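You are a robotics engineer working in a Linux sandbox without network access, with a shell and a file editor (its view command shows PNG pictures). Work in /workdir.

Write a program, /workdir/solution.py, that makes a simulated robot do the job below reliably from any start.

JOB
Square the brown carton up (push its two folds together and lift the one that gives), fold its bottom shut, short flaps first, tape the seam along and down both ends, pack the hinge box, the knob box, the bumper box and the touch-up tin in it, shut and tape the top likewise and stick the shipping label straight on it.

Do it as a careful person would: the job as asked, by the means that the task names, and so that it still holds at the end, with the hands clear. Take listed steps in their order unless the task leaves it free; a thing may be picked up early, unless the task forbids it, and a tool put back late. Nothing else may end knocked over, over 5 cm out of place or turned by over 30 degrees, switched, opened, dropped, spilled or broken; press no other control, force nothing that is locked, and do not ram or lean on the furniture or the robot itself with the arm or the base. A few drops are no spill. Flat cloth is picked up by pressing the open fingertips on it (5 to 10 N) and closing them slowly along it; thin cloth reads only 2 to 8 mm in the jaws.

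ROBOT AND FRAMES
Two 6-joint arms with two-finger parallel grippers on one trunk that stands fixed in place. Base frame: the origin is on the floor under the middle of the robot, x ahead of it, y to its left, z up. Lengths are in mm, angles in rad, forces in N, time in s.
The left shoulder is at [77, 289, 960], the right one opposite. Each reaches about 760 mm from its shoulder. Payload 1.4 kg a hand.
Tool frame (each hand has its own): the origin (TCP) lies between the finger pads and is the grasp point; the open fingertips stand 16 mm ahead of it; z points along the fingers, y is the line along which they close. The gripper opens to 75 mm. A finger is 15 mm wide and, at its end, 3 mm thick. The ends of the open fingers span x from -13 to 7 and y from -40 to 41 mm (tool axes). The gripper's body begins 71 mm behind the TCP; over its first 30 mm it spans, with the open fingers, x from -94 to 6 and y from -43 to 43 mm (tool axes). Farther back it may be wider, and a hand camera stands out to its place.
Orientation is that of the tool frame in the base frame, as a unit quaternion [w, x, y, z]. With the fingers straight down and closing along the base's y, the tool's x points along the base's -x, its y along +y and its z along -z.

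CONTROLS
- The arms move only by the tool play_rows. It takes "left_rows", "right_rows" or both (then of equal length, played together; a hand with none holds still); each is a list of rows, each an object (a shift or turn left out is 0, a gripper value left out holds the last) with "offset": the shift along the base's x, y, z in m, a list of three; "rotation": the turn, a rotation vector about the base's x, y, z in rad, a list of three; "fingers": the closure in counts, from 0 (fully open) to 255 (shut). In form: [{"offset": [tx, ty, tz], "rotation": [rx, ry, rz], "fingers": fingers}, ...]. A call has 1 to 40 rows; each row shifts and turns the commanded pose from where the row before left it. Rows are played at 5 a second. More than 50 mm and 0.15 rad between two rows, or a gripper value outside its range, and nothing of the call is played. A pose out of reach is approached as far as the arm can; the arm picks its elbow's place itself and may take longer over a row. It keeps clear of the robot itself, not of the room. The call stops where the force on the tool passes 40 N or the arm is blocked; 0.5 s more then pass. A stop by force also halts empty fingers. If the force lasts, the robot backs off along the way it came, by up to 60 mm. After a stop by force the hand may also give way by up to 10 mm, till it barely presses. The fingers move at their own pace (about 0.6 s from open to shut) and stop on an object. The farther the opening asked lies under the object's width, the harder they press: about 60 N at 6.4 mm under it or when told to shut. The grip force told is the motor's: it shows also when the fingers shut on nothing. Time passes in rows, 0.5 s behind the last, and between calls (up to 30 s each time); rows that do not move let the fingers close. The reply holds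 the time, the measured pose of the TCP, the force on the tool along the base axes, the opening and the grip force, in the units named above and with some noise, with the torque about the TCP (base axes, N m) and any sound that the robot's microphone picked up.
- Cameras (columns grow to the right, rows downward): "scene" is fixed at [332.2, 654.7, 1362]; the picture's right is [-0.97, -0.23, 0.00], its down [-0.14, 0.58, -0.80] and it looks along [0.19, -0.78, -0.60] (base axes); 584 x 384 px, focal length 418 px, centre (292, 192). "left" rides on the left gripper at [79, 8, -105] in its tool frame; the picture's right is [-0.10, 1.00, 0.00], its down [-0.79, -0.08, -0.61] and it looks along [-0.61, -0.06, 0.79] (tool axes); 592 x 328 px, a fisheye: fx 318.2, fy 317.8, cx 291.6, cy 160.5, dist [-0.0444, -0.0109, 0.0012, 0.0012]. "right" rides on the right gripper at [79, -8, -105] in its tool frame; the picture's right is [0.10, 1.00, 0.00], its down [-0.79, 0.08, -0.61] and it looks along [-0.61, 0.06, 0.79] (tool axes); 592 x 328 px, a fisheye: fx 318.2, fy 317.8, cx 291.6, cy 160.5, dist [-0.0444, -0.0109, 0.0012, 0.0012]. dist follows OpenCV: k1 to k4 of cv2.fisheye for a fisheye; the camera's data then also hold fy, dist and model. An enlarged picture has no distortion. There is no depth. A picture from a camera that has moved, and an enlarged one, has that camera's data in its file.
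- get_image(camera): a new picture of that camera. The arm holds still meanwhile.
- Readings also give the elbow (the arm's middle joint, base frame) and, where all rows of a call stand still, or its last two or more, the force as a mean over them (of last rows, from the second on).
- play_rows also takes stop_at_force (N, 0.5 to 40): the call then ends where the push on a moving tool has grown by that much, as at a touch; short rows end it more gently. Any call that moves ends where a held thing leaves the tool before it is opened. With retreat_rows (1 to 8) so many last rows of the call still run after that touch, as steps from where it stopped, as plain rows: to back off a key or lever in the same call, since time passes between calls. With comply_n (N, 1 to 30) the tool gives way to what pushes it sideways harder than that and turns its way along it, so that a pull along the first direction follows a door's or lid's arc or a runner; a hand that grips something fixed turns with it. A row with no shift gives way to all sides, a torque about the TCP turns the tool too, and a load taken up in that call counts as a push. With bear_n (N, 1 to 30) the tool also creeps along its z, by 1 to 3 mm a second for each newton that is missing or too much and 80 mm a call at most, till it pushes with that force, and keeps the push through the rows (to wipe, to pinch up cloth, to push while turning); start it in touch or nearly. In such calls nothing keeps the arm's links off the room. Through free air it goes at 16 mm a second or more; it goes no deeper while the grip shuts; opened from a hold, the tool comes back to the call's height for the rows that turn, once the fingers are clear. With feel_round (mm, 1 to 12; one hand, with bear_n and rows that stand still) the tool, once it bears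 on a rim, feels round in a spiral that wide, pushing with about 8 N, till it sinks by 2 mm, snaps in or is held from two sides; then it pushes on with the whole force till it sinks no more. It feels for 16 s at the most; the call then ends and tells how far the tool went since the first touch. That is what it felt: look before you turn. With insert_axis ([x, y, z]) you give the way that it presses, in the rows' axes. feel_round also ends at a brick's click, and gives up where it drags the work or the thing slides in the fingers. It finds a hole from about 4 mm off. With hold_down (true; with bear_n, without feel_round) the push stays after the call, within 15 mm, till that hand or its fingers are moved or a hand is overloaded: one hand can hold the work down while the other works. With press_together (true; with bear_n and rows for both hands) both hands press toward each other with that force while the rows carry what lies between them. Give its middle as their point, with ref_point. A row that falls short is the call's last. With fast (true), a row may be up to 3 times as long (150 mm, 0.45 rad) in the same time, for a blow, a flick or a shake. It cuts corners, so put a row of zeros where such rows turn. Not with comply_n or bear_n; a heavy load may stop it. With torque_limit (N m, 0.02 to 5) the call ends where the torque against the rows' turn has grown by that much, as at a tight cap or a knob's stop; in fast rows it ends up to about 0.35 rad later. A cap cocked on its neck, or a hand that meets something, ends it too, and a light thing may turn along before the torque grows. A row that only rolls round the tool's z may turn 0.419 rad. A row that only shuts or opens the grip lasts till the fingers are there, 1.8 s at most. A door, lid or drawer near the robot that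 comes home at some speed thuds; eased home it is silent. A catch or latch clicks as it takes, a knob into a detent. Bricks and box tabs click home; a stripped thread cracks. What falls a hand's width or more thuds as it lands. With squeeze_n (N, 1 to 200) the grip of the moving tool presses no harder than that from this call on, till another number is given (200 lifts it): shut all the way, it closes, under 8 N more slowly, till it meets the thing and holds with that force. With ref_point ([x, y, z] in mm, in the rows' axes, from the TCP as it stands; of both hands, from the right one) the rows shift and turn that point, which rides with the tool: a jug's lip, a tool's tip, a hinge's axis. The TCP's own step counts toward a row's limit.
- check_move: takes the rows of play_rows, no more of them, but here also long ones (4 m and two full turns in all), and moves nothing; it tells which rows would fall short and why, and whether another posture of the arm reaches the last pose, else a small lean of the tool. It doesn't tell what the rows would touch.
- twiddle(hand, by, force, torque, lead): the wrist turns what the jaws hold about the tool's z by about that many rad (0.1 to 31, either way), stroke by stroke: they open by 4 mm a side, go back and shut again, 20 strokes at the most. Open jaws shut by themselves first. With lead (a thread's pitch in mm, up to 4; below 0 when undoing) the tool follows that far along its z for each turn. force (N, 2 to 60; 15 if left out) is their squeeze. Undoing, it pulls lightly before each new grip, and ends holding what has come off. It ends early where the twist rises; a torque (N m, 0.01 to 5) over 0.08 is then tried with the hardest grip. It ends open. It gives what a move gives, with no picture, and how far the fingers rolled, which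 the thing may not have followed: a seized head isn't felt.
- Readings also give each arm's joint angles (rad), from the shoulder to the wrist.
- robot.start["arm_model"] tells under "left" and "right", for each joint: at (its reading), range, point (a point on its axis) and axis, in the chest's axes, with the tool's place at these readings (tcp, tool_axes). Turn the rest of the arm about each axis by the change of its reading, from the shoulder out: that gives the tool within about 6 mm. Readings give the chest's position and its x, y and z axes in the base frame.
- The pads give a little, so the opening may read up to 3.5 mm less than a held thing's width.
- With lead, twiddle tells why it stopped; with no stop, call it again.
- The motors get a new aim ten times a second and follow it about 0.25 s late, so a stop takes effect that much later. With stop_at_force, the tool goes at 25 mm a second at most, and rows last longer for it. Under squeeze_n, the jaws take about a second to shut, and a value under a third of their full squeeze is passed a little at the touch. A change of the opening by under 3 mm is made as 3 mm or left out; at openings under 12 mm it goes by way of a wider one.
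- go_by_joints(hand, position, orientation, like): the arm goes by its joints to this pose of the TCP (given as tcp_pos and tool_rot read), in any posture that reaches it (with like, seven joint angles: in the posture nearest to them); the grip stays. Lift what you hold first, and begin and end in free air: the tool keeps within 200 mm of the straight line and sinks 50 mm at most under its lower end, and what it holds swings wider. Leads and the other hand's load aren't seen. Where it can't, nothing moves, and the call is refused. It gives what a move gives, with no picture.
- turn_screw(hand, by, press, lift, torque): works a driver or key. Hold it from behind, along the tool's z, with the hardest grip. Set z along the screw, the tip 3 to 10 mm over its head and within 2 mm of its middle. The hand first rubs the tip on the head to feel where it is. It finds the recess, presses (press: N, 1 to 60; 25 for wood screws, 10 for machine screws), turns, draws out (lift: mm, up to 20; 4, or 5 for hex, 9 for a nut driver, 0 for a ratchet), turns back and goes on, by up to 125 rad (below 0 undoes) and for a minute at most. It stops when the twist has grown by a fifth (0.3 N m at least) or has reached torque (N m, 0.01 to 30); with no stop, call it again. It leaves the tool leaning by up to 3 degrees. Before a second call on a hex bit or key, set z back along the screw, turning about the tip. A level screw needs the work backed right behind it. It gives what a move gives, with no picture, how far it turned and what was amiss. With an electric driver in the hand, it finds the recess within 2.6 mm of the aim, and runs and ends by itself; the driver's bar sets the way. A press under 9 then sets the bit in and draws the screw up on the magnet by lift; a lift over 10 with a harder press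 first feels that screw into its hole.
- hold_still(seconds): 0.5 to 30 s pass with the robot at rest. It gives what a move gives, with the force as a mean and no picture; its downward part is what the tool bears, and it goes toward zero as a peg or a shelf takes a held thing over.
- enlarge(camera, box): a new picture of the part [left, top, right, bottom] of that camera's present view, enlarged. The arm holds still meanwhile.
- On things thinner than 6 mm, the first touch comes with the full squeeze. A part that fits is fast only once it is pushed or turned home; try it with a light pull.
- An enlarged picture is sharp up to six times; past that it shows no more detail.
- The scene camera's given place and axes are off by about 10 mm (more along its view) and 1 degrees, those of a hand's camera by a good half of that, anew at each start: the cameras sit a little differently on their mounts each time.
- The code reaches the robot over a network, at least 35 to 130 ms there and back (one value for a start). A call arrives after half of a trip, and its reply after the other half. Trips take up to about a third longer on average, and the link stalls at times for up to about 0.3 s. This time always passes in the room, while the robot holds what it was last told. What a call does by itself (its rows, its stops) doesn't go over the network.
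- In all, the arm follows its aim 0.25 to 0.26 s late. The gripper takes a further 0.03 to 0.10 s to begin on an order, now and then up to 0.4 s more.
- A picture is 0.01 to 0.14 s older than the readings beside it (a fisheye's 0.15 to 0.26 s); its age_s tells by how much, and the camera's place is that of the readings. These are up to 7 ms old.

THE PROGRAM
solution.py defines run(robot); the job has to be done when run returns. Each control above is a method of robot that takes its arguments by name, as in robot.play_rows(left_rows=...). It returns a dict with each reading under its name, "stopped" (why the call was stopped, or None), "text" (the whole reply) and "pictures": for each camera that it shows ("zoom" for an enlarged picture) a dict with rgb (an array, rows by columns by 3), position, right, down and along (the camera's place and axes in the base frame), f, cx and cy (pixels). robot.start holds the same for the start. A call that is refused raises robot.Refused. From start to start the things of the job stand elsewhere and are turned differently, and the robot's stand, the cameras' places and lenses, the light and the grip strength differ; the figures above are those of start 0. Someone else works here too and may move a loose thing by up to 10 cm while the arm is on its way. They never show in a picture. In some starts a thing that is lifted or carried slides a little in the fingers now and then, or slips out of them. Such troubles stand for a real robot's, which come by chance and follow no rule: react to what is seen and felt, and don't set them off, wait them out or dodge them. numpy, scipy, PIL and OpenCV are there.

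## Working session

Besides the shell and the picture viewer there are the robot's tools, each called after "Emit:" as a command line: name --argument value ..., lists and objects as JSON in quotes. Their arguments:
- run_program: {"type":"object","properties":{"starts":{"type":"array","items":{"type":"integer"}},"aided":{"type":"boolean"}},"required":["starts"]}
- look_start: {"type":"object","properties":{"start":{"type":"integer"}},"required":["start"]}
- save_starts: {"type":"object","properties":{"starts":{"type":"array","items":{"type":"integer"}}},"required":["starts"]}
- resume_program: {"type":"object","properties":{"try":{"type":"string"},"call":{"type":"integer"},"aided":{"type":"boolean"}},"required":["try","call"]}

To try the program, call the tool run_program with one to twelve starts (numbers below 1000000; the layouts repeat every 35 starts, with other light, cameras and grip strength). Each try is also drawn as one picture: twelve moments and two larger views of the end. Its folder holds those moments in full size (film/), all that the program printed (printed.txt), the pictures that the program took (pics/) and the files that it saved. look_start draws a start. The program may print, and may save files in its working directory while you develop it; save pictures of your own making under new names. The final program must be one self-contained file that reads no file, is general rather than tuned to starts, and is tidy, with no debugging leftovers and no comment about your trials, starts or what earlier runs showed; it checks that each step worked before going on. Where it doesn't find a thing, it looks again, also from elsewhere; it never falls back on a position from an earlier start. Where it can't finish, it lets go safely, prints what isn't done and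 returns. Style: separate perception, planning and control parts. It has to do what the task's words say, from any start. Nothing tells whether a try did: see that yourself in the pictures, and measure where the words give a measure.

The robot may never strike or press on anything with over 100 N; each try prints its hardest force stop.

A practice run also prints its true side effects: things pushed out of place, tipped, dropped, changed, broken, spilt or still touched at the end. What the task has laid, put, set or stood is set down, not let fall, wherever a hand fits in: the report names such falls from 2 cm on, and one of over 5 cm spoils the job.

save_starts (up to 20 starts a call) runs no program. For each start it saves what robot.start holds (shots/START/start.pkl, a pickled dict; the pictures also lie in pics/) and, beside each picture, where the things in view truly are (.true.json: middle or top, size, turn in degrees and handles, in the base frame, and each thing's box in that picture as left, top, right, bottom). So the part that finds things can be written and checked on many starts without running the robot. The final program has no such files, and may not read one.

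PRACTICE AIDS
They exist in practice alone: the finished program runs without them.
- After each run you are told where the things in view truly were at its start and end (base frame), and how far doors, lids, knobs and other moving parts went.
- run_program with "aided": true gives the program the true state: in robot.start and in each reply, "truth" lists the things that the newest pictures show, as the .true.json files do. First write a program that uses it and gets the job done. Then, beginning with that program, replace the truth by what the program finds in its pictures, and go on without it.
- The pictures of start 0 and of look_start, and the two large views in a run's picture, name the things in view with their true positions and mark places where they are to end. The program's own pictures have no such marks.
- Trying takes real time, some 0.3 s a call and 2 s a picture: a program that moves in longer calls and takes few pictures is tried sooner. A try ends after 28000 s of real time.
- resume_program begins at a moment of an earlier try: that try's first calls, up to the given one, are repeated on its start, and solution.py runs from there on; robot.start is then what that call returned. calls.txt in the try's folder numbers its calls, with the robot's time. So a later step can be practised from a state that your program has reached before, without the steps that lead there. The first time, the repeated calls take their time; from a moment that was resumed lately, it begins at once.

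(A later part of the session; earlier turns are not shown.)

```bash
cd /workdir && cat src/40_plan* src/45_plangoods* src/50_control*
```

```text
# ----------------------------------------------------------------------------
# Planning: free ways for an arm
# ----------------------------------------------------------------------------

FIXTURES = [(Pose((650, 0, TABLE - 100)), (950, 3000, 200)), (Pose((0, 0, 775)), (240, 900, 200))]


def ease(arm, pose, other, obstacles):
    """How much room a tool pose leaves to joint limits, the other arm and obstacles: 1 is plenty, below 0 too little."""
    q, margin = arm.build.joints(pose)
    if margin < 0:
        return margin / 0.05 - 2
    spheres = arm.spheres_at(q)
    distance = cdist(spheres[:, :3], pose(arm.contact + np.outer((-0.5, 0, 0.5), arm.opening * EY))).min(1)
    far = distance > 22
    room = box_gaps(spheres[far], obstacles + FIXTURES) / np.minimum(20, distance[far] / 6)
    return min(1, margin / 0.25, arm_gap(spheres, other) / 20, body_gap(pose) / 15, room.min())


def climb(score, size, step):
    """The numbers near zero with the best score that a random search finds."""
    random = np.random.default_rng(0)
    best = np.zeros(size)
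    most = score(best)
    for stride in np.geomspace(step, step / 10, 40 * size):
        if most > 0.95:
            break
        chosen = random.random(size) < max(0.3, 2 / size)
        trial = best * random.choice((1, 1, 0.9)) + stride * random.normal(size=size) * chosen * random.random()
        value = score(trial)
        if value > most:
            best, most = trial, value
    return best, most


def eases(hands, paths, scenes):
    """The ease of every pose in the hands' paths, which run in step through scenes of obstacles."""
    values = []
    for hand, path in paths.items():
        other = hands[OTHER[hand]]
        for index, (pose, obstacles) in enumerate(zip(path, scenes)):
            partner = paths[other.hand][index] if other.hand in paths else other.aim.pose
            values.append(ease(hands[hand], pose, other.spheres_at(other.build.joints(partner)[0]), obstacles))
    return values


def tuned(hands, paths, scenes, size):
    """The paths, out of those that some numbers near zero give, that leave the arms room."""
    def score(numbers):
        values = eases(hands, paths(numbers), scenes)
        return 0.7 * min(values) + 0.3 * np.mean(values) - 0.7 * numbers @ numbers

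    numbers, _ = climb(score, size, 0.4)
    log("  LEAN", np.degrees(numbers), np.array(eases(hands, paths(numbers), scenes)))
    return paths(numbers)


def leaned(hands, paths, scenes):
    """The hands' paths, with each tool turned about its contact as little as gives the arms room."""
    def turned(numbers):
        return {hand: [Pose(pose(hands[hand].contact), turn(rotvec) @ pose.R) @ Pose(-hands[hand].contact)
                       for pose, rotvec in zip(path, np.linspace(*ends, len(path)))]
                for (hand, path), ends in zip(paths.items(), numbers.reshape(-1, 2, 3))}

    return tuned(hands, turned, scenes, 6 * len(paths))


def find_way(arm, other, obstacles, start, goal):
    """Closely spaced joint angles from start to goal that keep an arm clear of all else."""
    def room(q):
        spheres = arm.spheres_at(q)
        return min(arm_gap(spheres, other), box_gaps(spheres, obstacles + FIXTURES).min(),
                   body_gap(arm_chain(arm.hand, q)[0]) + 15)

    def between(a, b, step):
        return np.linspace(a, b, int(np.abs((b - a) * (1, 1, 1, 0.6, 0.5, 0.4)).max() / step) + 2)

    def free(a, b):
        return all(room(q) > min(25, *(gap + 25 * np.abs(q - end).max() for end, gap in ends))
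                   for q in random.permutation(between(a, b, 0.06)))

    random = np.random.default_rng(0)
    ends = [(q, room(q) - 4) for q in (start, goal)]
    low, high = JOINT_RANGE[:, 0] + (0.1, 0.1, 0.5, 0.1, 0.25, 0.1), JOINT_RANGE[:, 1] - (0.1, 0.1, 0.1, 0.1, 0.25, 0.1)
    for attempt in range(600):
        scatter = random.normal(size=(2, 6)) * min(0.7, attempt / 120)
        lift = vec(0, -1, -0.3, 0.5, 0, 0) * min(0.6, attempt / 15)
        stops = np.clip(np.linspace(start, goal, 9)[[1, 7]] + lift + scatter, low, high)
        legs = [start, *stops, goal] if attempt else [start, goal]
        if all(free(a, b) for a, b in zip(legs, legs[1:])):
            return np.vstack([[start]] + [between(a, b, 0.03)[1:] for a, b in zip(legs, legs[1:])])
    raise Failure(f"there is no free way for the {arm.hand} arm")


def vantage(arm, target, offset, other, obstacles):
    """A tool pose whose camera sees a target above the fingertips, from about an offset away."""
    sight = Pose(arm.build.mount.p, ry(-22))

    def pose(numbers):
        away = turn(numbers[:3]) @ offset
        return Pose(target + away, axes(-away, EY) @ turn(4 * numbers[3] * EZ)) @ sight.inverse()

    def score(numbers):
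        return ease(arm, pose(numbers), other, obstacles) - 3 * np.linalg.norm(numbers[:3]) ** 2

    return pose(climb(score, 4, 0.6)[0])


# ----------------------------------------------------------------------------
# Planning: grips and places for the goods
# ----------------------------------------------------------------------------

BITE = 16.0
FINGER_ROOM = (14, 36, 0)
SHOULDER = vec(60, -300, 0)


def reach_of(pose):
    """Distance (mm) and heading (degrees) of a place from the right shoulder."""
    x, y, _ = pose.p - SHOULDER
    return np.hypot(x, y), np.degrees(np.arctan2(y, x))


class GoodsPlanner:
    """Finds how the right hand can move one of the goods among the other things."""

    def __init__(self, job, name):
        self.job, self.arm = job, copy.copy(job.hands.right)
        self.pose, self.size = job.obstacles[name]
        self.round = self.size[0] == self.size[1]
        self.opening = min(75, self.size[1] + 20)
        self.others = [box for key, box in job.obstacles.items() if key != name]
        self.now = self.others + job.carton.panels
        self.later = self.others + Carton(job.places["pack"]).panels
        self.left = job.hands.left.spheres

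    def fits(self, tool, obstacles, opening):
        self.arm.prepare((0, 0, 40), opening)
        return all(ease(self.arm, tool.shifted(shift), self.left, obstacles) > 0.4
                   for shift in (0, 30 * EZ, -50 * tool.R[:, 2]))

    def grips(self, pose, obstacles, leans=((0, 0),)):
        """The tool's poses in the good's frame that fit at a place, for some pitches and rolls."""
        for (pitch, roll), turned in itertools.product(leans, range(0, 360, 30 if self.round else 180)):
            grip = at_tip(EZ * (self.size[2] / 2 - BITE), rz(turned) @ rx(roll) @ ry(pitch) @ DOWN)
            if self.fits(pose @ grip, obstacles, self.opening):
                yield grip, at_tip(grip((0, 0, TIP)), rz(turned) @ ry(pitch) @ DOWN)

    def gap(self, pose, boxes, spare=(0, 0, 0)):
        return box_gaps(placed(pose, box_spheres(np.add(self.size, spare))), boxes).min()

    def ready(self, pose):
        """Whether the good is out of the way there, and can be taken from straight above when it is packed."""
        return self.gap(pose, self.job.reserved) > 0 and any(self.grips(pose, self.later))

    def spots(self):
        """Free places on the table, the most out of the way first."""
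        places = itertools.product(np.arange(self.job.edge + 42, 600, 16), np.arange(-620, -120, 16))
        kept = self.job.reserved + [(pose, np.add(size, FINGER_ROOM)) for pose, size in self.others if size[0] < 100]
        for x, y in sorted(places, key=lambda place: place[1] + 0.6 * place[0]):
            middle = np.array([(x, y, self.pose.p[2], 28)])
            if box_gaps(middle, self.now + self.job.reserved)[0] > 0:
                for yaw in range(0, 360, 30):
                    spot = standing(x, y, yaw, self.pose.p[2])
                    if self.gap(spot, kept) > 4 and self.gap(spot, self.now, FINGER_ROOM) > 4:
                        yield spot

    def relocation(self):
        """A grip, the way in which it comes to hold the good, and a place where the good is ready; or None."""
        leans = sorted(itertools.product(range(-48, 49, 12), (0, -9, 9)), key=lambda lean: abs(lean[0]) + 3 * abs(lean[1]))
        grips = list(itertools.islice(self.grips(self.pose, self.now, leans), 2))
        for spot in self.spots() if grips else ():
            for grip, hold in grips:
                if self.fits(spot @ hold, self.now, self.opening) and self.ready(spot):
                    return grip, hold, spot
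        return None

    def drag(self):
        """An opening, the tool's pose on the good's top and a place that is better to reach; or None."""
        def awkwardness(pose):
            distance, heading = reach_of(pose)
            return max(distance + (0 if self.round else abs(wrap(pose.yaw - heading, 180))), 480)

        least = min(5, self.gap(self.pose, self.now) - 2)
        goals = [Pose(self.pose.p + rz(heading)[:, 0] * length, rz(twist) @ self.pose.R) for length, twist, heading
                 in itertools.product((35, 60, 90, 130), (0, -25, 25, -50, 50), range(90, 300, 15))]
        for goal in sorted(goals, key=awkwardness):
            if awkwardness(goal) > awkwardness(self.pose) - 15:
                break
            if any(self.gap(self.pose.blend(goal, share), self.now) < least for share in (1, 0.8, 0.6, 0.4, 0.2)):
                continue
            styles = ((32, 0),) if self.pose.gap(goal)[1] > 0.1 else ((32, 0), (0, 60), (0, -60))
            for (opening, roll), lean, swing in itertools.product(styles, (20, 35, 45, 53, 62, 70), (0, -25, 25)):
                R = rz(reach_of(self.pose)[1] + swing) @ ry(-lean) @ rz(roll) @ DOWN
                touch = self.pose.inverse() @ Pose(self.pose.p + EZ * self.size[2] / 2, R) @ Pose((-5, 0, -TIP))
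                if all(self.fits(pose @ touch, self.now, opening) for pose in (self.pose, goal)):
                    return opening, touch, goal
        return None


def next_move(job, names):
    """The planner of a good that is not yet ready, with its relocation or else its drag; None when all are ready."""
    planners = {name: GoodsPlanner(job, name) for name in sorted(names, key=lambda name: reach_of(job.obstacles[name][0]))}
    waiting = {name: planner for name, planner in planners.items() if not planner.ready(planner.pose)}
    for method, (name, planner) in itertools.product((GoodsPlanner.relocation, GoodsPlanner.drag), waiting.items()):
        plan = method(planner)
        if plan:
            return name, method, plan
    if waiting:
        raise Failure(f"the {' and the '.join(waiting)} cannot be brought within reach")
    return None


def work_places(edge, gun):
    """Where the carton is turned, packed and taped, and the room that this takes on the table."""
    x, y = max(410, edge + 100), np.clip(gun.p[1] - 360, -15, 55)
    near = max(410, edge + 75)
    places = {"turn": (x, y), "tape": (max(417, edge + 58), 45),
              "pack": standing(near, min(y, np.interp(near, (412, 450), (25, 0))), 114, ON_BOTTOM)}
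    reserved = [(Pose((x, y + 30, TABLE)), (296, 430, 300)), (Pose((x + 27, y, TABLE)), (125, 556, 300))]
    return places, reserved


# ----------------------------------------------------------------------------
# Control
# ----------------------------------------------------------------------------

class Aim:
    """Where a tool is to be, with what force it is to push there, and how its fingers are to stand."""

    def __init__(self, pose, force=(0, 0, 0), fingers=None):
        self.pose, self.force, self.fingers = pose, np.array(force, float), fingers

    def blend(self, other, t):
        return Aim(self.pose.blend(other.pose, t), self.force + t * (other.force - self.force), other.fingers)


class Arm:
    """One arm's readings and command, which leads the aim by the joints' friction and give."""

    def __init__(self, hand, reply):
        self.hand = hand
        self.build = Build(hand)
        self.prepare((0, 0, TIP), 75)
        self.release()
        self.read(reply)
        self.restart()

    def read(self, reply):
        w, x, y, z = reply[self.hand + "_tool_rot"]
        self.reading = Pose(reply[self.hand + "_tcp_pos"], Rotation.from_quat([x, y, z, w]).as_matrix())
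        self.q = arm_joints(self.hand, self.reading)[0]
        self.width = reply[self.hand + "_width"]
        self.force = np.array(reply[self.hand + "_ft_force"], float)

    def restart(self):
        """Go on from where the arm is, as the robot does at the start and after a stop."""
        self.command, self.sense, self.trim = self.reading, np.zeros(6), np.zeros(6)
        self.aim, self.lost = Aim(self.pose), False

    def rebuild(self, errors):
        before = self.pose
        self.build = Build(self.hand, errors)
        self.aim = Aim(self.pose @ before.inverse() @ self.aim.pose)

    @property
    def torques(self):
        """What the gears bear (N m)."""
        return weight_torques(self.hand, self.q) - JOINT_STIFFNESS * (arm_joints(self.hand, self.command)[0] - self.q)

    @property
    def pose(self):
        return self.build.tool(self.q, self.torques)

    @property
    def push(self):
        """The force (N) at the contact, judged by how far the joints trail their command."""
        friction = self.sense * (JOINT_LAG + JOINT_LAG_PER_NM * np.abs(self.torques))
        effort = JOINT_STIFFNESS * (arm_joints(self.hand, self.command)[0] - self.q - friction)
        effort -= joint_torques(self.hand, self.q, self.load[0], self.load[1] * EZ)
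        levers = joint_torques(self.hand, self.q, self.contact, np.eye(3))
        doubt = JOINT_STIFFNESS * JOINT_LAG
        return np.linalg.lstsq(levers / doubt[:, None], effort / doubt, rcond=None)[0]

    @property
    def lead(self):
        """How far (mm) the command lies from what will be read once the aim is reached."""
        q = self.build.joints(self.aim.pose)[0] - self.build.twist(self.torques)
        return self.command_for(self.aim).gap(arm_chain(self.hand, q)[0])[0]

    def slacken(self):
        """Take the command back where it lies unusually far ahead; tells whether it did."""
        if self.lead < np.clip(6 * np.linalg.norm(self.aim.force), 48, 90):
            return False
        self.sense = np.zeros(6)
        self.aim = Aim(self.aim.pose, self.aim.force * min(1, 100 / self.lead))
        return True

    @property
    def point(self):
        """Where the contact is."""
        return self.pose(self.contact)

    def prepare(self, contact, opening):
        """Choose the point of the tool that is to touch next, and the opening with which the hand travels."""
        self.contact, self.opening = vec(*contact), opening

    def touching(self, point, R):
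        """The tool pose that has the contact at a point."""
        return Pose(point, R) @ Pose(-self.contact)

    def hold(self, thing, spheres, weight):
        """Note that the hand holds a thing, whose pose is given in the tool frame."""
        self.held, self.load = (placed(thing, spheres),), (thing.p, weight)

    def release(self):
        self.held, self.load = (), (vec(0, 0, 0), 0.0)

    @property
    def spheres(self):
        return placed(self.build.seat, arm_spheres(self.hand, self.build.joints(self.pose)[0], self.width, self.held))

    def spheres_at(self, q):
        return placed(self.build.seat, arm_spheres(self.hand, q, self.width if self.held else self.opening, self.held))

    def joints_for(self, pose):
        q, margin = self.build.joints(pose)
        if margin < -0.05:
            raise Failure(f"the {self.hand} hand cannot reach {pose.p.round()}")
        return q

    def command_for(self, aim):
        """Advance to the next aim and give the pose to command for it."""
        q = self.joints_for(aim.pose)
        self.sense = np.clip(self.sense + (q - self.build.joints(self.aim.pose)[0]) / 0.003, -1, 1)
        self.aim = aim
        weight = weight_torques(self.hand, q)
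        effort = (joint_torques(self.hand, q, self.contact, aim.force)
                  + joint_torques(self.hand, q, self.load[0], self.load[1] * EZ))
        lead = self.sense * (JOINT_LAG + JOINT_LAG_PER_NM * np.abs(effort - weight)) + effort / JOINT_STIFFNESS
        q = q + lead + self.trim - self.build.twist(weight - JOINT_STIFFNESS * lead)
        q = np.clip(q, JOINT_RANGE[:, 0] + 0.03, JOINT_RANGE[:, 1] - 0.03)
        q[2] = max(q[2], FOREARM_BEND + 0.2)
        return arm_chain(self.hand, q)[0]

    def correct(self):
        """Lead the joints on by what they still lack."""
        lack = self.build.joints(self.aim.pose)[0] - self.build.joints(self.pose)[0]
        self.trim = np.clip(self.trim + 0.9 * lack * (self.sense == np.sign(lack)), -0.03, 0.03)
        self.sense = np.where(np.abs(lack) > 0.002, np.sign(lack), self.sense)


class Hands:
    """Moves both arms along aims."""

    def __init__(self, robot):
        self.robot = robot
        self.arms = {hand: Arm(hand, robot.start) for hand in SIDE}
        self.left, self.right = self.arms["left"], self.arms["right"]

    def __getitem__(self, hand):
        return self.arms[hand]

    def move(self, speed=180.0, rest=0, options=None, **paths):
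        """Take each named hand through its aims (or poses) at a speed in mm/s; paths run in step."""
        paths = {hand: [a if isinstance(a, Aim) else Aim(a) for a in (path if isinstance(path, list) else [path])]
                 for hand, path in paths.items()}
        rows = {hand: [] for hand in paths}
        last = {hand: self[hand].aim for hand in paths}
        for index in range(max(map(len, paths.values()))):
            goals = {hand: path[min(index, len(path) - 1)] for hand, path in paths.items()}
            count = 1
            for hand, goal in goals.items():
                distance, angle = last[hand].pose.gap(goal.pose)
                push = np.linalg.norm(goal.force - last[hand].force)
                count = max(count, 5 * max(distance, 250 * angle, 3 * push) / speed, angle / 0.135)
            count = int(np.ceil(count - 1e-6))
            for hand, goal in goals.items():
                rows[hand] += [last[hand].blend(goal, (k + 1) / count) for k in range(count)]
            last = goals
        if speed > 55:
            for hand, aims in rows.items():
                before = ([self[hand].aim] + aims)[-2]
                aims[-1:] = [before.blend(aims[-1], share) for share in (0.6, 0.88, 1)]
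        self.play({hand: aims + [aims[-1]] * rest for hand, aims in rows.items()}, options or {})

    def play(self, aims, options):
        """Play one aim a row. No call may end with a command far ahead, since that counts as a blocked arm."""
        steps, rows = [dict(zip(aims, together)) for together in zip(*aims.values())], []
        for step in steps:
            rows += self.rows_to(step)
            if len(rows) > 32 or step is steps[-1]:
                if step is not steps[-1]:
                    rows += self.rows_to(step) * 2
                linger = self.rows_to(step)
                if any([self[hand].slacken() for hand in step]):
                    rows += linger + self.rows_to({hand: self[hand].aim for hand in step})
                self.send(rows, options)
                rows = []

    def rows_to(self, aims):
        """The rows that take the hands on to their next aims."""
        commands = {hand: self[hand].command_for(aim) for hand, aim in aims.items()}
        gaps = np.array([self[hand].command.gap(command) for hand, command in commands.items()])
        parts = int(max(1, np.ceil((gaps / (49.0, 0.149)).max())))
        row = {}
        for hand, command in commands.items():
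            arm = self[hand]
            row[hand] = {"offset": ((command.p - arm.command.p) / parts / 1000).tolist(),
                         "rotation": (turn_vector(command.R @ arm.command.R.T) / parts).tolist()}
            if aims[hand].fingers is not None:
                row[hand]["fingers"] = int(np.clip(round(255 * (1 - aims[hand].fingers / 75)), 0, 255))
            arm.command = command
        return [row] * parts

    def send(self, rows, options):
        for first in range(0, len(rows), 40):
            batch = {hand + "_rows": [row[hand] for row in rows[first:first + 40]] for hand in rows[0]}
            reply = self.robot.play_rows(**batch, **options)
            for arm in self.arms.values():
                arm.read(reply)
            if reply["stopped"] or "out of reach" in reply["text"]:
                for hand in SIDE if reply["stopped"] else rows[0]:
                    self[hand].restart()
                    if not reply["stopped"]:
                        self.take_over(hand)
                    self[hand].lost = True
                raise Failure("an arm was held up on its way")

    def take_over(self, hand):
        """Get to know an arm's command again after a call that was cut short."""
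        arm = self[hand]
        x, y, z, w = Rotation.from_matrix(arm.reading.R).as_quat().tolist()
        arm.restart()
        with contextlib.suppress(self.robot.Refused):
            arm.read(self.robot.go_by_joints(hand=hand, position=arm.reading.p.tolist(), orientation=[w, x, y, z]))

    def wait(self, seconds):
        reply = self.robot.hold_still(seconds=seconds)
        for arm in self.arms.values():
            arm.read(reply)

    def settle(self, *hands, within=1.5):
        """Bring free hands to their aims more exactly."""
        self.wait(0.5)
        for _ in range(3):
            off = [hand for hand in hands if np.linalg.norm(
                self[hand].pose(self[hand].contact) - self[hand].aim.pose(self[hand].contact)) > within]
            if not off:
                return
            for hand in off:
                self[hand].correct()
            self.play({hand: [self[hand].aim] * 2 for hand in off}, {})

    def travel(self, hand, goal, obstacles, speed=230.0):
        """Take a hand to a pose along a way that keeps clear of the obstacles and the other arm."""
        arm = self[hand]
        way = find_way(arm, self[OTHER[hand]].spheres, obstacles,
                       arm.build.joints(arm.aim.pose)[0], arm.joints_for(goal))
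        poses = [arm.build.seat @ arm_chain(hand, q)[0] for q in way]
        steps = [max(np.multiply(a.gap(b), (1, 340))) for a, b in zip(poses, poses[1:])]
        along = np.cumsum(np.r_[0, np.maximum(steps, 1e-3)])
        strides = np.cumsum([0.5] + [1] * int(along[-1] * 5 / speed - 0.8) + [0.7, 0.4, 0.2])
        marks = np.interp(strides[:-1] / strides[-1] * along[-1], along, range(len(poses)))
        path = [poses[int(mark)].blend(poses[int(mark) + 1], mark % 1) for mark in marks] + [goal]
        arm.trim = np.zeros(6)
        fingers = None if arm.held else arm.opening
        self.play({hand: [Aim(pose, fingers=fingers) for pose in path + [goal]]}, {})
        if arm.lost and not arm.held:
            self.wait(0.5)
            self.take_over(hand)
            self.move(60, **{hand: goal})

    def grip(self, squeeze=200.0, **widths):
        """Set the opening (mm) of the named hands."""
        aims = {hand: [Aim(self[hand].aim.pose, self[hand].aim.force, width)] * 3 for hand, width in widths.items()}
        self.play(aims, {"squeeze_n": squeeze})
```

```bash
cd /workdir && cat src/60_job* src/63_carry* src/65_flaps* 
```

```text
# ----------------------------------------------------------------------------
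# The job
# ----------------------------------------------------------------------------

SURVEY = {"left": [(0.6, 0.34, 1.73, 1.25, 1.26, 0.25), (-0.47, 0.4, 2.34, 0.97, 0.55, 1.07),
                   (0.35, -0.03, 1.05, 1.14, 1.19, 1.76), (0.6, -0.22, 2.32, 0.59, 2.11, -0.25),
                   (0.47, 0.46, 1.67, 1.36, 2.2, -1.28), (0.33, 0.17, 2.08, 0.23, 1.17, -1.85),
                   (-0.16, 0.32, 1.7, 1.14, 1.34, -1.42), (-0.36, 0.01, 1.32, 1.27, 1.83, -1.03)],
          "right": [(-0.16, -0.13, 2.57, 0.03, 0.38, 1.82), (0.46, 1.12, 0.93, 1.39, 0.45, 1.79),
                    (-0.35, 0.34, 2.4, 1.16, 0.47, 0.67), (0.78, 0.45, 1.67, 1.12, 1.83, 0.46),
                    (0.58, -0.11, 1.57, 0.72, 2.22, -0.9), (0.8, 0.5, 1.77, 0.78, 2.04, -1.66),
                    (0.12, 0.32, 1.92, 0.57, 0.86, -1.27), (-0.32, 0.71, 1.41, 1.21, 0.6, -1.81)]}
OVERVIEW = {"left": [(400, 450, (-10, 0, 380)), (640, 150, (-220, 50, 380))],
            "right": [(570, -170, (-150, -30, 370)), (600, -400, (-110, 20, 370)), (370, -450, (-10, 20, 380))]}
REST = {"left": (-1.0, -0.25, 1.75, 1.3, 1.4, -0.3), "right": (-0.1, -0.25, 1.75, 1.3, 1.5, -0.1)}


class Job:
    """What the steps share: the hands, the eyes and where the things are."""

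    def __init__(self, robot):
        self.hands = Hands(robot)
        self.eyes = Eyes(robot, self.hands)
        self.obstacles = {"things": (Pose((600, 0, TABLE)), (900, 1500, 170)),
                          "leaflet": (Pose((760, 250, 900), ry(20)), (150, 700, 500))}
        self.place = self.carton = None

    def boxes(self, carton=None):
        carton = carton or self.carton
        return list(self.obstacles.values()) + (carton.panels if carton else [])

    def travel(self, hand, goal):
        self.hands.travel(hand, goal, self.boxes())

    def tuned(self, paths, cartons, size):
        return tuned(self.hands, paths, [self.boxes(carton) for carton in cartons], size)

    def leaned(self, paths, cartons):
        return leaned(self.hands, paths, [self.boxes(carton) for carton in cartons])

    def take_posture(self, hand, q):
        self.hands[hand].prepare((0, 0, TIP), 75)
        self.travel(hand, self.hands[hand].build.seat @ arm_chain(hand, q)[0])

    def look_at(self, hand, target, offset):
        """A hand's picture of a target, taken from about an offset away."""
        arm = self.hands[hand]
        arm.prepare((0, 0, TIP), 75)
        self.travel(hand, vantage(arm, target, vec(*offset), self.hands[OTHER[hand]].spheres, self.boxes()))
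        return self.eyes.look(hand)

    def rest(self, hand):
        self.take_posture(hand, REST[hand])


def survey(job):
    """Look at the table from many postures, to learn where the flat carton is and how the arms are built."""
    views = []
    job.rest("right")
    for hand in SIDE:
        for q in SURVEY[hand]:
            job.take_posture(hand, q)
            views.append(job.eyes.look(hand))
        views += [job.look_at(hand, vec(x, y, TABLE), offset) for x, y, offset in OVERVIEW[hand]]
        job.rest(hand)
        views.append(job.eyes.look(hand))
    scene = job.eyes.look("scene")
    place = guess_flat_carton(views)
    if place is None:
        raise Failure("no flat carton is to be seen")
    job.place, errors, misfit = calibrate(views, place)
    for hand in SIDE:
        job.hands[hand].rebuild(errors[hand])
    for view in views:
        build = job.hands[view.camera].build
        view.pose = build.tool(*view.posture) @ build.mount
    log("CAL", job.place, misfit, *[(e / Build.SPREAD) for e in errors.values()])
    return views
def carry(job, paths, cartons, axis, force):
    """Clamp the carton along one of its axes between both hands' fingertips and take it through some places."""
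    hands = job.hands
    aims = {hand: [Aim(pose, -SIDE[hand] * force * carton.pose.R @ axis) for pose, carton in zip(path, cartons)]
            for hand, path in paths.items()}

    def off(aim, gap):
        return aim.pose.shifted(-gap * unit(aim.force))

    for hand, path in aims.items():
        job.travel(hand, off(path[0], 28))
    hands.move(60, **{hand: off(path[0], 10) for hand, path in aims.items()})
    hands.settle(*SIDE, within=3)
    hands.move(40, **{hand: [path[0].pose, path[0]] for hand, path in aims.items()})
    hands.move(100, **{hand: path[1:-1] for hand, path in aims.items()})
    hands.move(45, **{hand: [path[-1]] * 3 + [path[-1].pose, off(path[-1], 30)] for hand, path in aims.items()})
    job.carton = cartons[-1]


def tumble(job, grip, tilt, height):
    """Roll the carton forward by a quarter turn; grip is the way from its middle to where its ends are held."""
    start = Pose(job.carton.pose.p, rz(wrap(job.carton.pose.yaw - 90, 180)))
    end = Pose((*job.places["turn"], height), ry(90))
    frames = [start]
    for share in (0, 0.25, 0.5, 0.75, 1):
        frame = start.blend(end, share)
        frame.p[2] = TABLE + 22 + (start.p[2] - TABLE) * cosd(90 * share) + (height - TABLE) * sind(90 * share)
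        frames.append(frame)
    frames.append(end)
    cartons = [job.carton.moved(frame @ start.inverse() @ job.carton.pose) for frame in frames]

    def paths(numbers):
        spin, *tilts = vec(24, tilt, tilt) + np.degrees(numbers)
        return {hand: [frame @ job.hands[hand].touching(grip + side * END * EY,
                                                        ry(spin) @ rz(side * lean) @ rx(-90 * side) @ DOWN)
                       for frame in frames] for (hand, side), lean in zip(SIDE.items(), tilts)}

    for hand in SIDE:
        job.hands[hand].prepare((4, 0, TIP), 45)
    carry(job, job.tuned(paths, cartons, 3), cartons, EX * np.sign(job.carton.pose.R[1, 0]), 6)


def shift_carton(job, place, yaw):
    """Slide the standing carton to a place and a yaw, by its ends or, when it points far ahead, by its sides."""
    start = job.carton.pose
    lag = job.payload * (0.016 * (yaw - start.yaw) + 0.4 * np.sign(yaw - start.yaw))
    end = standing(*place, yaw + lag, start.p[2])
    cartons = [job.carton.moved(start.blend(end, share).shifted(lift * EZ))
               for share, lift in ((0, 0), (0.02, 4), (0.33, 4), (0.67, 4), (0.95, 4), (1, 0))]
    by_ends = min(start.yaw, yaw) > 40

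    def grip(hand, pose):
        side = SIDE[hand]
        if by_ends:
            return pose((side * (END + 2), 0, 25)), rz(0.7 * (pose.yaw - 90)) @ rx(-27 * side) @ ry(-10 - 10 * side)
        return pose((0, side * (FLANK + 2), 25)), pose.R @ rx(-27 * side) @ ry(19 * side - 19)

    paths = {}
    for hand in SIDE:
        job.hands[hand].prepare((3, 0, TIP), 0)
        grips = [grip(hand, carton.pose) for carton in cartons]
        paths[hand] = [job.hands[hand].touching(point, R @ DOWN) for point, R in grips]
    carry(job, job.leaned(paths, cartons), cartons, EX if by_ends else EY, 4 + 0.5 * job.payload)


def fold_pair(job, flaps, angles, radius, along, leans, torque):
    """Fold two facing upper flaps with closed fingertips, and hold them till their creases have set.

    Each hand has its flap and the tool's axes, in the carton's frame, at some of the angles.
    """
    hands, carton = job.hands, job.carton
    cartons = [carton.folded({flap: max(angle, carton.upper[flap]) for flap in flaps.values()}) for angle in angles]
    paths, pushes = {}, {}
    for hand, flap in flaps.items():
        keys = leans[hand]
        turns = Slerp(list(keys), Rotation.from_matrix(list(keys.values())))(np.clip(angles, min(keys), max(keys)))
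        points, ways = zip(*[carton.folded({flap: angle}).on_flap(flap, radius, SIDE[hand] * along) for angle in angles])
        paths[hand] = [hands[hand].touching(point, carton.pose.R @ R @ DOWN) for point, R in zip(points, turns.as_matrix())]
        pushes[hand] = [way * 1000 * torque / radius * np.clip((angle - carton.upper[flap]) / 20, 0, 1)
                        for way, angle in zip(ways, angles)]
    paths = job.leaned(paths, cartons)
    for hand, path in paths.items():
        job.travel(hand, path[0])
    hands.settle(*SIDE, within=3)
    hands.move(90, **{hand: list(map(Aim, path, pushes[hand])) for hand, path in paths.items()})
    hands.wait(8)
    reached = {flap: carton.flap_angle(flap, hands[hand].point) for hand, flap in flaps.items()}
    log("  FOLD", reached)
    free = np.searchsorted(angles, 0.3 * min(reached.values()))
    hands.move(110, **{hand: path[free:][::-1] for hand, path in paths.items()})
    job.carton = carton.folded({flap: 0.6 * angle for flap, angle in reached.items()})
    return min(reached.values())


def fold_short_flaps(job):
    """Press the short flaps so far in that they stay level."""
    leans = {}
    for hand, side in SIDE.items():
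        job.hands[hand].prepare((-1, 0, TIP), 0)
        leans[hand] = {angle: rz(-90) @ rx(-side * tilt) @ ry(pitch)
                       for angle, tilt, pitch in ((0, 55, -15), (90, 20, 0), (135, 2, 8))}
    angles = [-20, 0, 20, 45, 70, 95, 120, 140, 157]
    return fold_pair(job, {"left": LEFT, "right": RIGHT}, angles, 54, 33, leans, 0.2) > 140


def crease_long_flaps(job):
    """Lay the long flaps down on the short ones; they spring back to stand half shut."""
    for hand in SIDE:
        job.hands[hand].prepare((3, 0, TIP), 0)
    leans = {"left": {0: rx(-50), 90: rx(-35)}, "right": {0: rx(30) @ ry(-38), 90: rx(25) @ ry(-25)}}
    return fold_pair(job, {"left": NEAR, "right": FAR}, [-15, 0, 15, 30, 50, 70, 92], 68, 0, leans, 0.48) > 80
```

```bash
cd /workdir && cat src/70_gun* src/75_goods*; cat exp/m.py exp/p1.py exp/stub.py; cat mk
```

```text
GUN_WEIGHT = 4.0
FORWARD_GRIP, BACKWARD_GRIP = Pose((-75, -16, -3), DOWN), Pose((-55, -16, -3), rz(180) @ DOWN)


def take_gun(job, grip):
    """Grip the lying gun's handle with the left hand."""
    hands, arm = job.hands, job.hands.left
    arm.prepare((0, 0, 0), 65)
    gun = find_gun(job)
    job.travel("left", (gun @ grip).shifted(90 * EZ))
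    hands.move(100, left=gun @ grip)
    hands.settle("left")
    hands.grip(left=0)
    arm.hold(grip.inverse(), gun_spheres(), GUN_WEIGHT)
    job.obstacles.pop("gun", None)
    return gun


def lay_gun(job, gun, grip):
    """Set the held gun down from just above its place and leave it."""
    hands = job.hands
    hands.settle("left", within=3)
    hands.move(50, rest=1, left=[gun @ grip, Aim(gun @ grip, -GUN_WEIGHT * EZ)])
    hands.left.release()
    hands.left.aim = Aim(gun @ grip)
    hands.grip(left=60)
    hands.move(left=(gun @ grip).shifted(90 * EZ))
    job.gun = gun
    job.obstacles["gun"] = (gun, (307, 125, 58))


def swing_gun(job, grip, goal):
    """Move the lying gun to a place near by, just above the table."""
    gun = take_gun(job, grip)
    job.hands.move(110, left=[(gun.blend(goal, share) @ grip).shifted(18 * EZ) for share in np.linspace(0, 1, 5)])
    lay_gun(job, goal, grip)


class Seam:
    """Aims for the gun's roller and for the hand that holds the flaps, along the carton's upper seam."""

    def __init__(self, job, grip):
        self.hands, self.grip = job.hands, grip
        self.top = job.carton.pose @ Pose(LID * EZ)
        job.hands.left.contact = grip.inverse()(ROLLER)
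        job.hands.right.prepare((6, 0, TIP), 75)

    def roller(self, along, up, slope, push=0, press=0):
        """The roller's middle at a place, with the handle rising ahead of it at a slope (degrees)."""
        gun = self.top @ Pose((along, 0, up), ry(-slope) @ rz(180) @ rx(90)) @ Pose(-ROLLER)
        return Aim(gun @ self.grip, self.top.R @ (push, 0, -press))

    def holder(self, place, heading, lean, push, press):
        return Aim(self.top @ self.hands.right.touching(place, rz(heading) @ ry(-lean) @ DOWN),
                   self.top.R @ (push, 0, -press))

    def astride(self, up=0, push=0, press=0, heading=69, aside=0):
        """One fingertip on each long flap, ahead of the roller."""
        return self.holder((45, aside, up), heading, 62, push, press)

    def beside(self, up=0, push=0, press=0, aside=-63):
        """Both fingertips on one long flap, out of the roller's way."""
        return self.holder((-20, aside, up), 72, 52, push, press)

    def roll(self, *aims, speed=50, **holder):
        """Take the roller through aims, and tell where it has got to."""
        self.hands.move(speed, rest=1, left=list(aims), **holder)
        log("  R", self.top.inverse()(self.hands.left.point), self.top.R.T @ self.hands.left.push, round(self.hands.left.command.gap(self.hands.left.reading)[0]))
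        return self.top.inverse()(self.hands.left.point)


def hold_flaps_shut(job, seam):
    hands = job.hands
    job.travel("right", seam.astride(78, heading=45).pose)
    hands.settle("right", within=2.5)
    hands.move(50, rest=2, right=[seam.astride(48, heading=45), seam.astride(15, press=9, heading=56),
                                  seam.astride(press=13.5)])
    log("  HOLD", seam.top.inverse()(hands.right.point))
    job.carton = job.carton.folded({NEAR: 90, FAR: 90})


def draw_tape(job, seam):
    """Roll the tape up one end, along the seam and down the other end, and cut it."""
    wall, top, roller = END + ROLLER_RADIUS, ROLLER_RADIUS, seam.roller
    job.travel("left", roller(-wall - 35, -43, 92).pose)
    seam.roll(roller(-wall - 7, -43, 90))
    job.hands.settle("left")
    seam.roll(roller(-wall, -43, 90, push=7), speed=30, right=seam.astride(push=-3.5, press=11.5))
    up = -33 - seam.roll(roller(-wall, -25, 90, push=7))[2]
    seam.roll(roller(-wall, up, 90, push=7))
    seam.roll(roller(-wall, up, 90, push=1), right=seam.astride(press=13.5))
    along = -112 - 116 - seam.roll(roller(-wall, top, 90, push=1), roller(-116, top + 2, 90), roller(-116, top, 90, press=2))[0]
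    seam.roll(roller(along, top, 90, press=2), roller(along, top, 90, press=8), roller(-55, top, 88, press=8))
    seam.roll(roller(-55, top, 88, press=10), speed=80,
              right=[seam.astride(), seam.astride(15), seam.astride(15, aside=-80), seam.beside(15, aside=-80),
                     seam.beside(15), seam.beside(), seam.beside(press=14)])
    along = 90 + 113 - seam.roll(roller(30, top, 62, press=8), roller(90, top, 42, press=7.5))[0]
    seam.roll(roller(along, top, 42, press=7.5))
    up = -20 - seam.roll(roller(along, top, 42, press=2), roller(along + 20, top, 42, press=2),
                         roller(along + 26, -5, 42), roller(along + 26, -8, 42, push=-2))[2]
    seam.roll(roller(wall + 3, up, 42, push=-2))
    seam.roll(roller(wall + 3, up, 42, push=-7.5), right=seam.beside(push=6, press=14))
    seam.roll(roller(wall + 3, up - 34, 42, push=-7.5))
    seam.roll(roller(wall + 3, up - 34, 42, push=-2), right=seam.beside(push=1, press=14))
    seam.roll(roller(wall + 3, up - 62, 42, push=-2))
    seam.roll(roller(wall + 3, up - 62, 52, push=-2), roller(wall + 9, up - 62, 62, push=-5), right=seam.beside(push=3, press=14))
    seam.roll(roller(wall + 9, up - 62, 62), roller(wall + 45, up - 51, 62), right=seam.beside(press=14))


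def tape_seam(job):
    job.rest("right")
    gun = take_gun(job, BACKWARD_GRIP)
    job.hands.move(100, left=(gun @ BACKWARD_GRIP).shifted(110 * EZ))
    seam = Seam(job, BACKWARD_GRIP)
    hold_flaps_shut(job, seam)
    draw_tape(job, seam)
    job.hands.move(80, right=[seam.beside(), seam.beside(35, aside=-80)])
    job.rest("right")
    job.hands.left.contact = vec(0, 0, 0)
    job.travel("left", (gun @ BACKWARD_GRIP).shifted(90 * EZ))
    job.hands.move(100, left=(gun @ BACKWARD_GRIP).shifted(20 * EZ))
    lay_gun(job, gun, BACKWARD_GRIP)


GOOD_WEIGHT = 1.0


def take_good(job, name, grip, hold):
    """Grip a good and lift it a little; False if it was not where it had been seen or was missed."""
    hands, arm = job.hands, job.hands.right
    planned, size = job.obstacles[name]
    back = Pose(-52 * EZ)
    arm.prepare((0, 0, TIP), min(75, size[1] + 20))
    job.travel("right", planned @ grip @ back)
    pose = find_good(job, name)
    if max(np.divide(pose.gap(planned), (15, 0.25))) > 1:
        return False
    hands.move(70, right=pose @ grip @ Pose(-28 * EZ))
    hands.settle("right", within=2)
    hands.move(50, right=pose @ grip)
    hands.settle("right")
    hands.grip(35, right=0)
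    if abs(arm.width - size[1] + 1.5) > 4:
        hands.grip(right=arm.opening)
        hands.move(80, right=pose @ grip @ back)
        return False
    del job.obstacles[name]
    arm.hold(hold.inverse(), box_spheres(size), GOOD_WEIGHT)
    hands.move(80, right=(pose @ grip).shifted(30 * EZ))
    return True


def leave_good(job, name, tool, spare):
    """Set the held good down from just above its place and open the fingers by some mm."""
    hands, arm = job.hands, job.hands.right
    hands.move(80, right=tool.shifted(12 * EZ))
    hands.settle("right")
    hands.move(35, right=[tool, Aim(tool, -(GOOD_WEIGHT + 0.5) * EZ)])
    arm.release()
    arm.aim = Aim(tool)
    arm.opening = GOODS[name][1][1] + spare
    hands.grip(right=arm.opening)


def relocate_good(job, name, grip, hold, spot):
    if take_good(job, name, grip, hold):
        job.travel("right", (spot @ hold).shifted(30 * EZ))
        leave_good(job, name, spot @ hold, 16)
        job.hands.move(90, right=spot @ hold @ Pose(-52 * EZ))
        job.obstacles[name] = (spot, GOODS[name][1])
        find_good(job, name)


def drag_good(job, name, opening, touch, goal):
    """Draw a good over the table with the fingertips pressed on its top."""
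    hands, planned = job.hands, job.obstacles[name][0]
    hands.right.prepare((5, 0, TIP), opening)
    job.travel("right", (planned @ touch @ Pose(-25 * EZ)).shifted(18 * EZ))
    pose = find_good(job, name)
    if max(np.divide(pose.gap(planned), (15, 0.25))) < 1:
        hands.move(60, right=(pose @ touch).shifted(10 * EZ))
        hands.settle("right", within=2.5)
        hands.move(45, rest=1, right=[pose @ touch] + [Aim(pose.blend(goal, share) @ touch, -4 * EZ) for share in (0, 0, 0.5, 1)])
        hands.move(60, right=[(goal @ touch).shifted(15 * EZ), (goal @ touch @ Pose(-25 * EZ)).shifted(22 * EZ)])
        job.obstacles[name] = (goal, GOODS[name][1])
        find_good(job, name)


def gather_goods(job, names):
    """Bring the goods out of the carton's way and within easy reach."""
    for _ in range(14):
        move = next_move(job, names)
        if move is None:
            return
        name, method, plan = move
        log("  MOVE", name, method.__name__, plan[2].p, round(plan[2].yaw))
        (relocate_good if method is GoodsPlanner.relocation else drag_good)(job, name, *plan)
    raise Failure("the goods do not stay where they are put")


def inside(job, across, height, along=0):
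    """The right tool's pose in or above the open carton; it leans so that the wrist passes the flaps."""
    carton = job.carton.pose
    point = np.r_[carton((along, across, 0))[:2], height]
    high = turn(cross(unit((point - SHOULDER) * (1, 1, 0)), EZ) * np.interp(height, (850, 980), (0, 0.27)))
    low = np.interp(height, (768, 782), (1, 0)) * np.degrees((40 - across) / (HAND + TIP))
    return at_tip(point, high @ carton.R @ rx(-low) @ rz(180) @ DOWN)


def pack_good(job, name, across, support, nudge=0):
    """Set a good down in the carton, and push it on toward a long wall."""
    hands, size = job.hands, GOODS[name][1]
    for _ in range(4):
        gather_goods(job, [name])
        planner = GoodsPlanner(job, name)
        grips = next(planner.grips(planner.pose, planner.now), None)
        if grips and take_good(job, name, *grips):
            break
    else:
        raise Failure(f"the {name} could not be picked up")
    seat, rim = support + size[2] - BITE, ON_BOTTOM + WALL / 2 + FLAP
    entry = np.clip(across, -15, 15)
    job.travel("right", inside(job, entry, rim + 22 + size[2] - BITE))
    hands.move(110, right=[inside(job, entry, height) for height in (910, 860)])
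    hands.settle("right", within=2)
    hands.move(80, right=inside(job, across, max(seat + 20, 815)))
    leave_good(job, name, inside(job, across, seat), 7)
    above = seat + BITE + 12
    hands.move(70, right=inside(job, across, above))
    if nudge:
        side, low = np.sign(nudge), max(seat, 763)
        behind = across - side * (size[1] / 2 + 15)
        hands.move(70, right=[Aim(inside(job, behind, above), fingers=0)] * 2 + [inside(job, behind, low)])
        hands.settle("right", within=2.5)
        hands.move(40, rest=1, right=inside(job, nudge - side * (size[1] / 2 + 4.5), low))
        hands.move(70, right=inside(job, 12 * side, low + 15))
    hands.move(140, right=[inside(job, 0, height) for height in (850, 910, rim + 30)])


import glob
for f in sorted(glob.glob('/workdir/src/[0-8]*.py')): exec(open(f).read())
np.set_printoptions(linewidth=200,suppress=True,precision=2)
import json,pickle,sys
def truths(k): return {t['name']:t for f in glob.glob(f'/workdir/shots/{k}/pics/*.true.json') for t in json.load(open(f))['things']}
def flat_truth(T):
    t=T.get('brown carton inside') 
    if t: return np.r_[vec(*t['top'][:2])+45*vec(-sind(t['yaw']),cosd(t['yaw'])),t['yaw']]
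    t=T['brown carton left wall']; yaw=np.degrees(np.arctan2(-t['axis'][1],-t['axis'][0]))-90
    return np.r_[vec(*t['centre'][:2])+35*vec(cosd(yaw),sind(yaw)),yaw]
def loadview(f):
    p,cam,P,R,post,hid,T=pickle.load(open(f,'rb')); p['rgb']=cv2.imdecode(p['rgb'],1); v=View(p,cam); v.pose=Pose(P,R); v.posture=post; v.hidden=cv2.imdecode(hid,0); v.T=T; v.n=int(f[-8:-4]); return v
def loadviews(run,a=0,b=9999): return [loadview(f) for f in sorted(glob.glob(f'/workdir/runs/{run}/st/v*.pkl')) if a<=int(f[-8:-4])<=b]
log=print
class _U(pickle.Unpickler):
    def persistent_load(s,i): return None
    def find_class(s,m,n): return globals()[n] if n in globals() and not m.startswith(('numpy','scipy')) else super().find_class(m,n)
def loadjob(run,n): return _U(open(f'/workdir/runs/{run}/st/{n}.pkl','rb')).load()
exec(open('exp/m.py').read())
G=np.dstack(np.meshgrid(np.arange(950,100,-2.),np.arange(750,-750,-2.),indexing='ij'))
def ortho(v,z=TABLE):
    P=np.column_stack([G.reshape(-1,2),np.full(G.size//2,z)]); px=v.project(P).reshape(*G.shape).astype(np.float32)
    im=cv2.remap(v.rgb,px,None,cv2.INTER_LINEAR).astype(np.float32); ok=cv2.remap(1-v.hidden,px,None,cv2.INTER_NEAREST)>0
    im[~ok]=np.nan; return im
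def mosaic(vs,z=TABLE):
    import warnings; warnings.simplefilter('ignore')
    O=np.array([ortho(v,z) for v in vs]); return np.nan_to_num(np.nanmedian(O,0)).astype(np.uint8)[...,::-1].copy(),np.isfinite(O[...,0]).sum(0)
if __name__=='__main__':
    vs=loadviews('026_start8',0,56); m,c=mosaic(vs); cv2.imwrite('v/a.png',np.hstack([m,cv2.applyColorMap((np.minimum(c,8)*31).astype(np.uint8),cv2.COLORMAP_JET)]))
    print(len(vs),[k for k in range(35) if 'leaflet' in truths(k)])
def find_carton(job):
    vs=[job.eyes.look(c) for c in ('left','right','scene')]
    if DRY: return
    cv2.imwrite(f'st/{vs[-1].n:03d}_c.png',vs[-1].rgb[...,::-1])
    C=true_carton(False); P=job.carton.pose
    d=wrap(C.yaw-P.yaw,180); log('  CE',C.p-P.p,round(d,1))
    job.carton=job.carton.moved(Pose((*C.p[:2],P.p[2]),rz(d)@P.R))
def tpose(n):
    t=_S['robot'].T[n]; return gauge()@Pose(t['centre'],rz(t['yaw']))
def find_good(job,name):
    if DRY: return job.obstacles[name][0]
    job.eyes.look('right')
    job.eyes.look('scene'); job.obstacles[name]=(tpose(name),GOODS[name][1]); return job.obstacles[name][0]
def find_gun(job):
    job.eyes.look('scene'); gl(); return job.gun if DRY else tpose('red tape gun')
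def GL(job):
    for n in GOODS:
        t=_S['robot'].now.get(n)
        if t: P=job.carton.pose.inverse()@tpose(n); log('  G',n,P.p,round(wrap(P.yaw,180)),t['tilt'])
#!/bin/bash
# mk expfile [try call]: build a development solution.py
cd /workdir
{ cat src/[0-8]*.py; if [ -n "$2" ]; then echo "RESUME=('$2',$3)"; else echo "RESUME=None"; fi; cat exp/dev.py exp/$1.py; } > solution.py
python3 -m py_compile solution.py && { [ -n "$NODRY" ] || ./dry.py 2>&1 | tail -22; }
```

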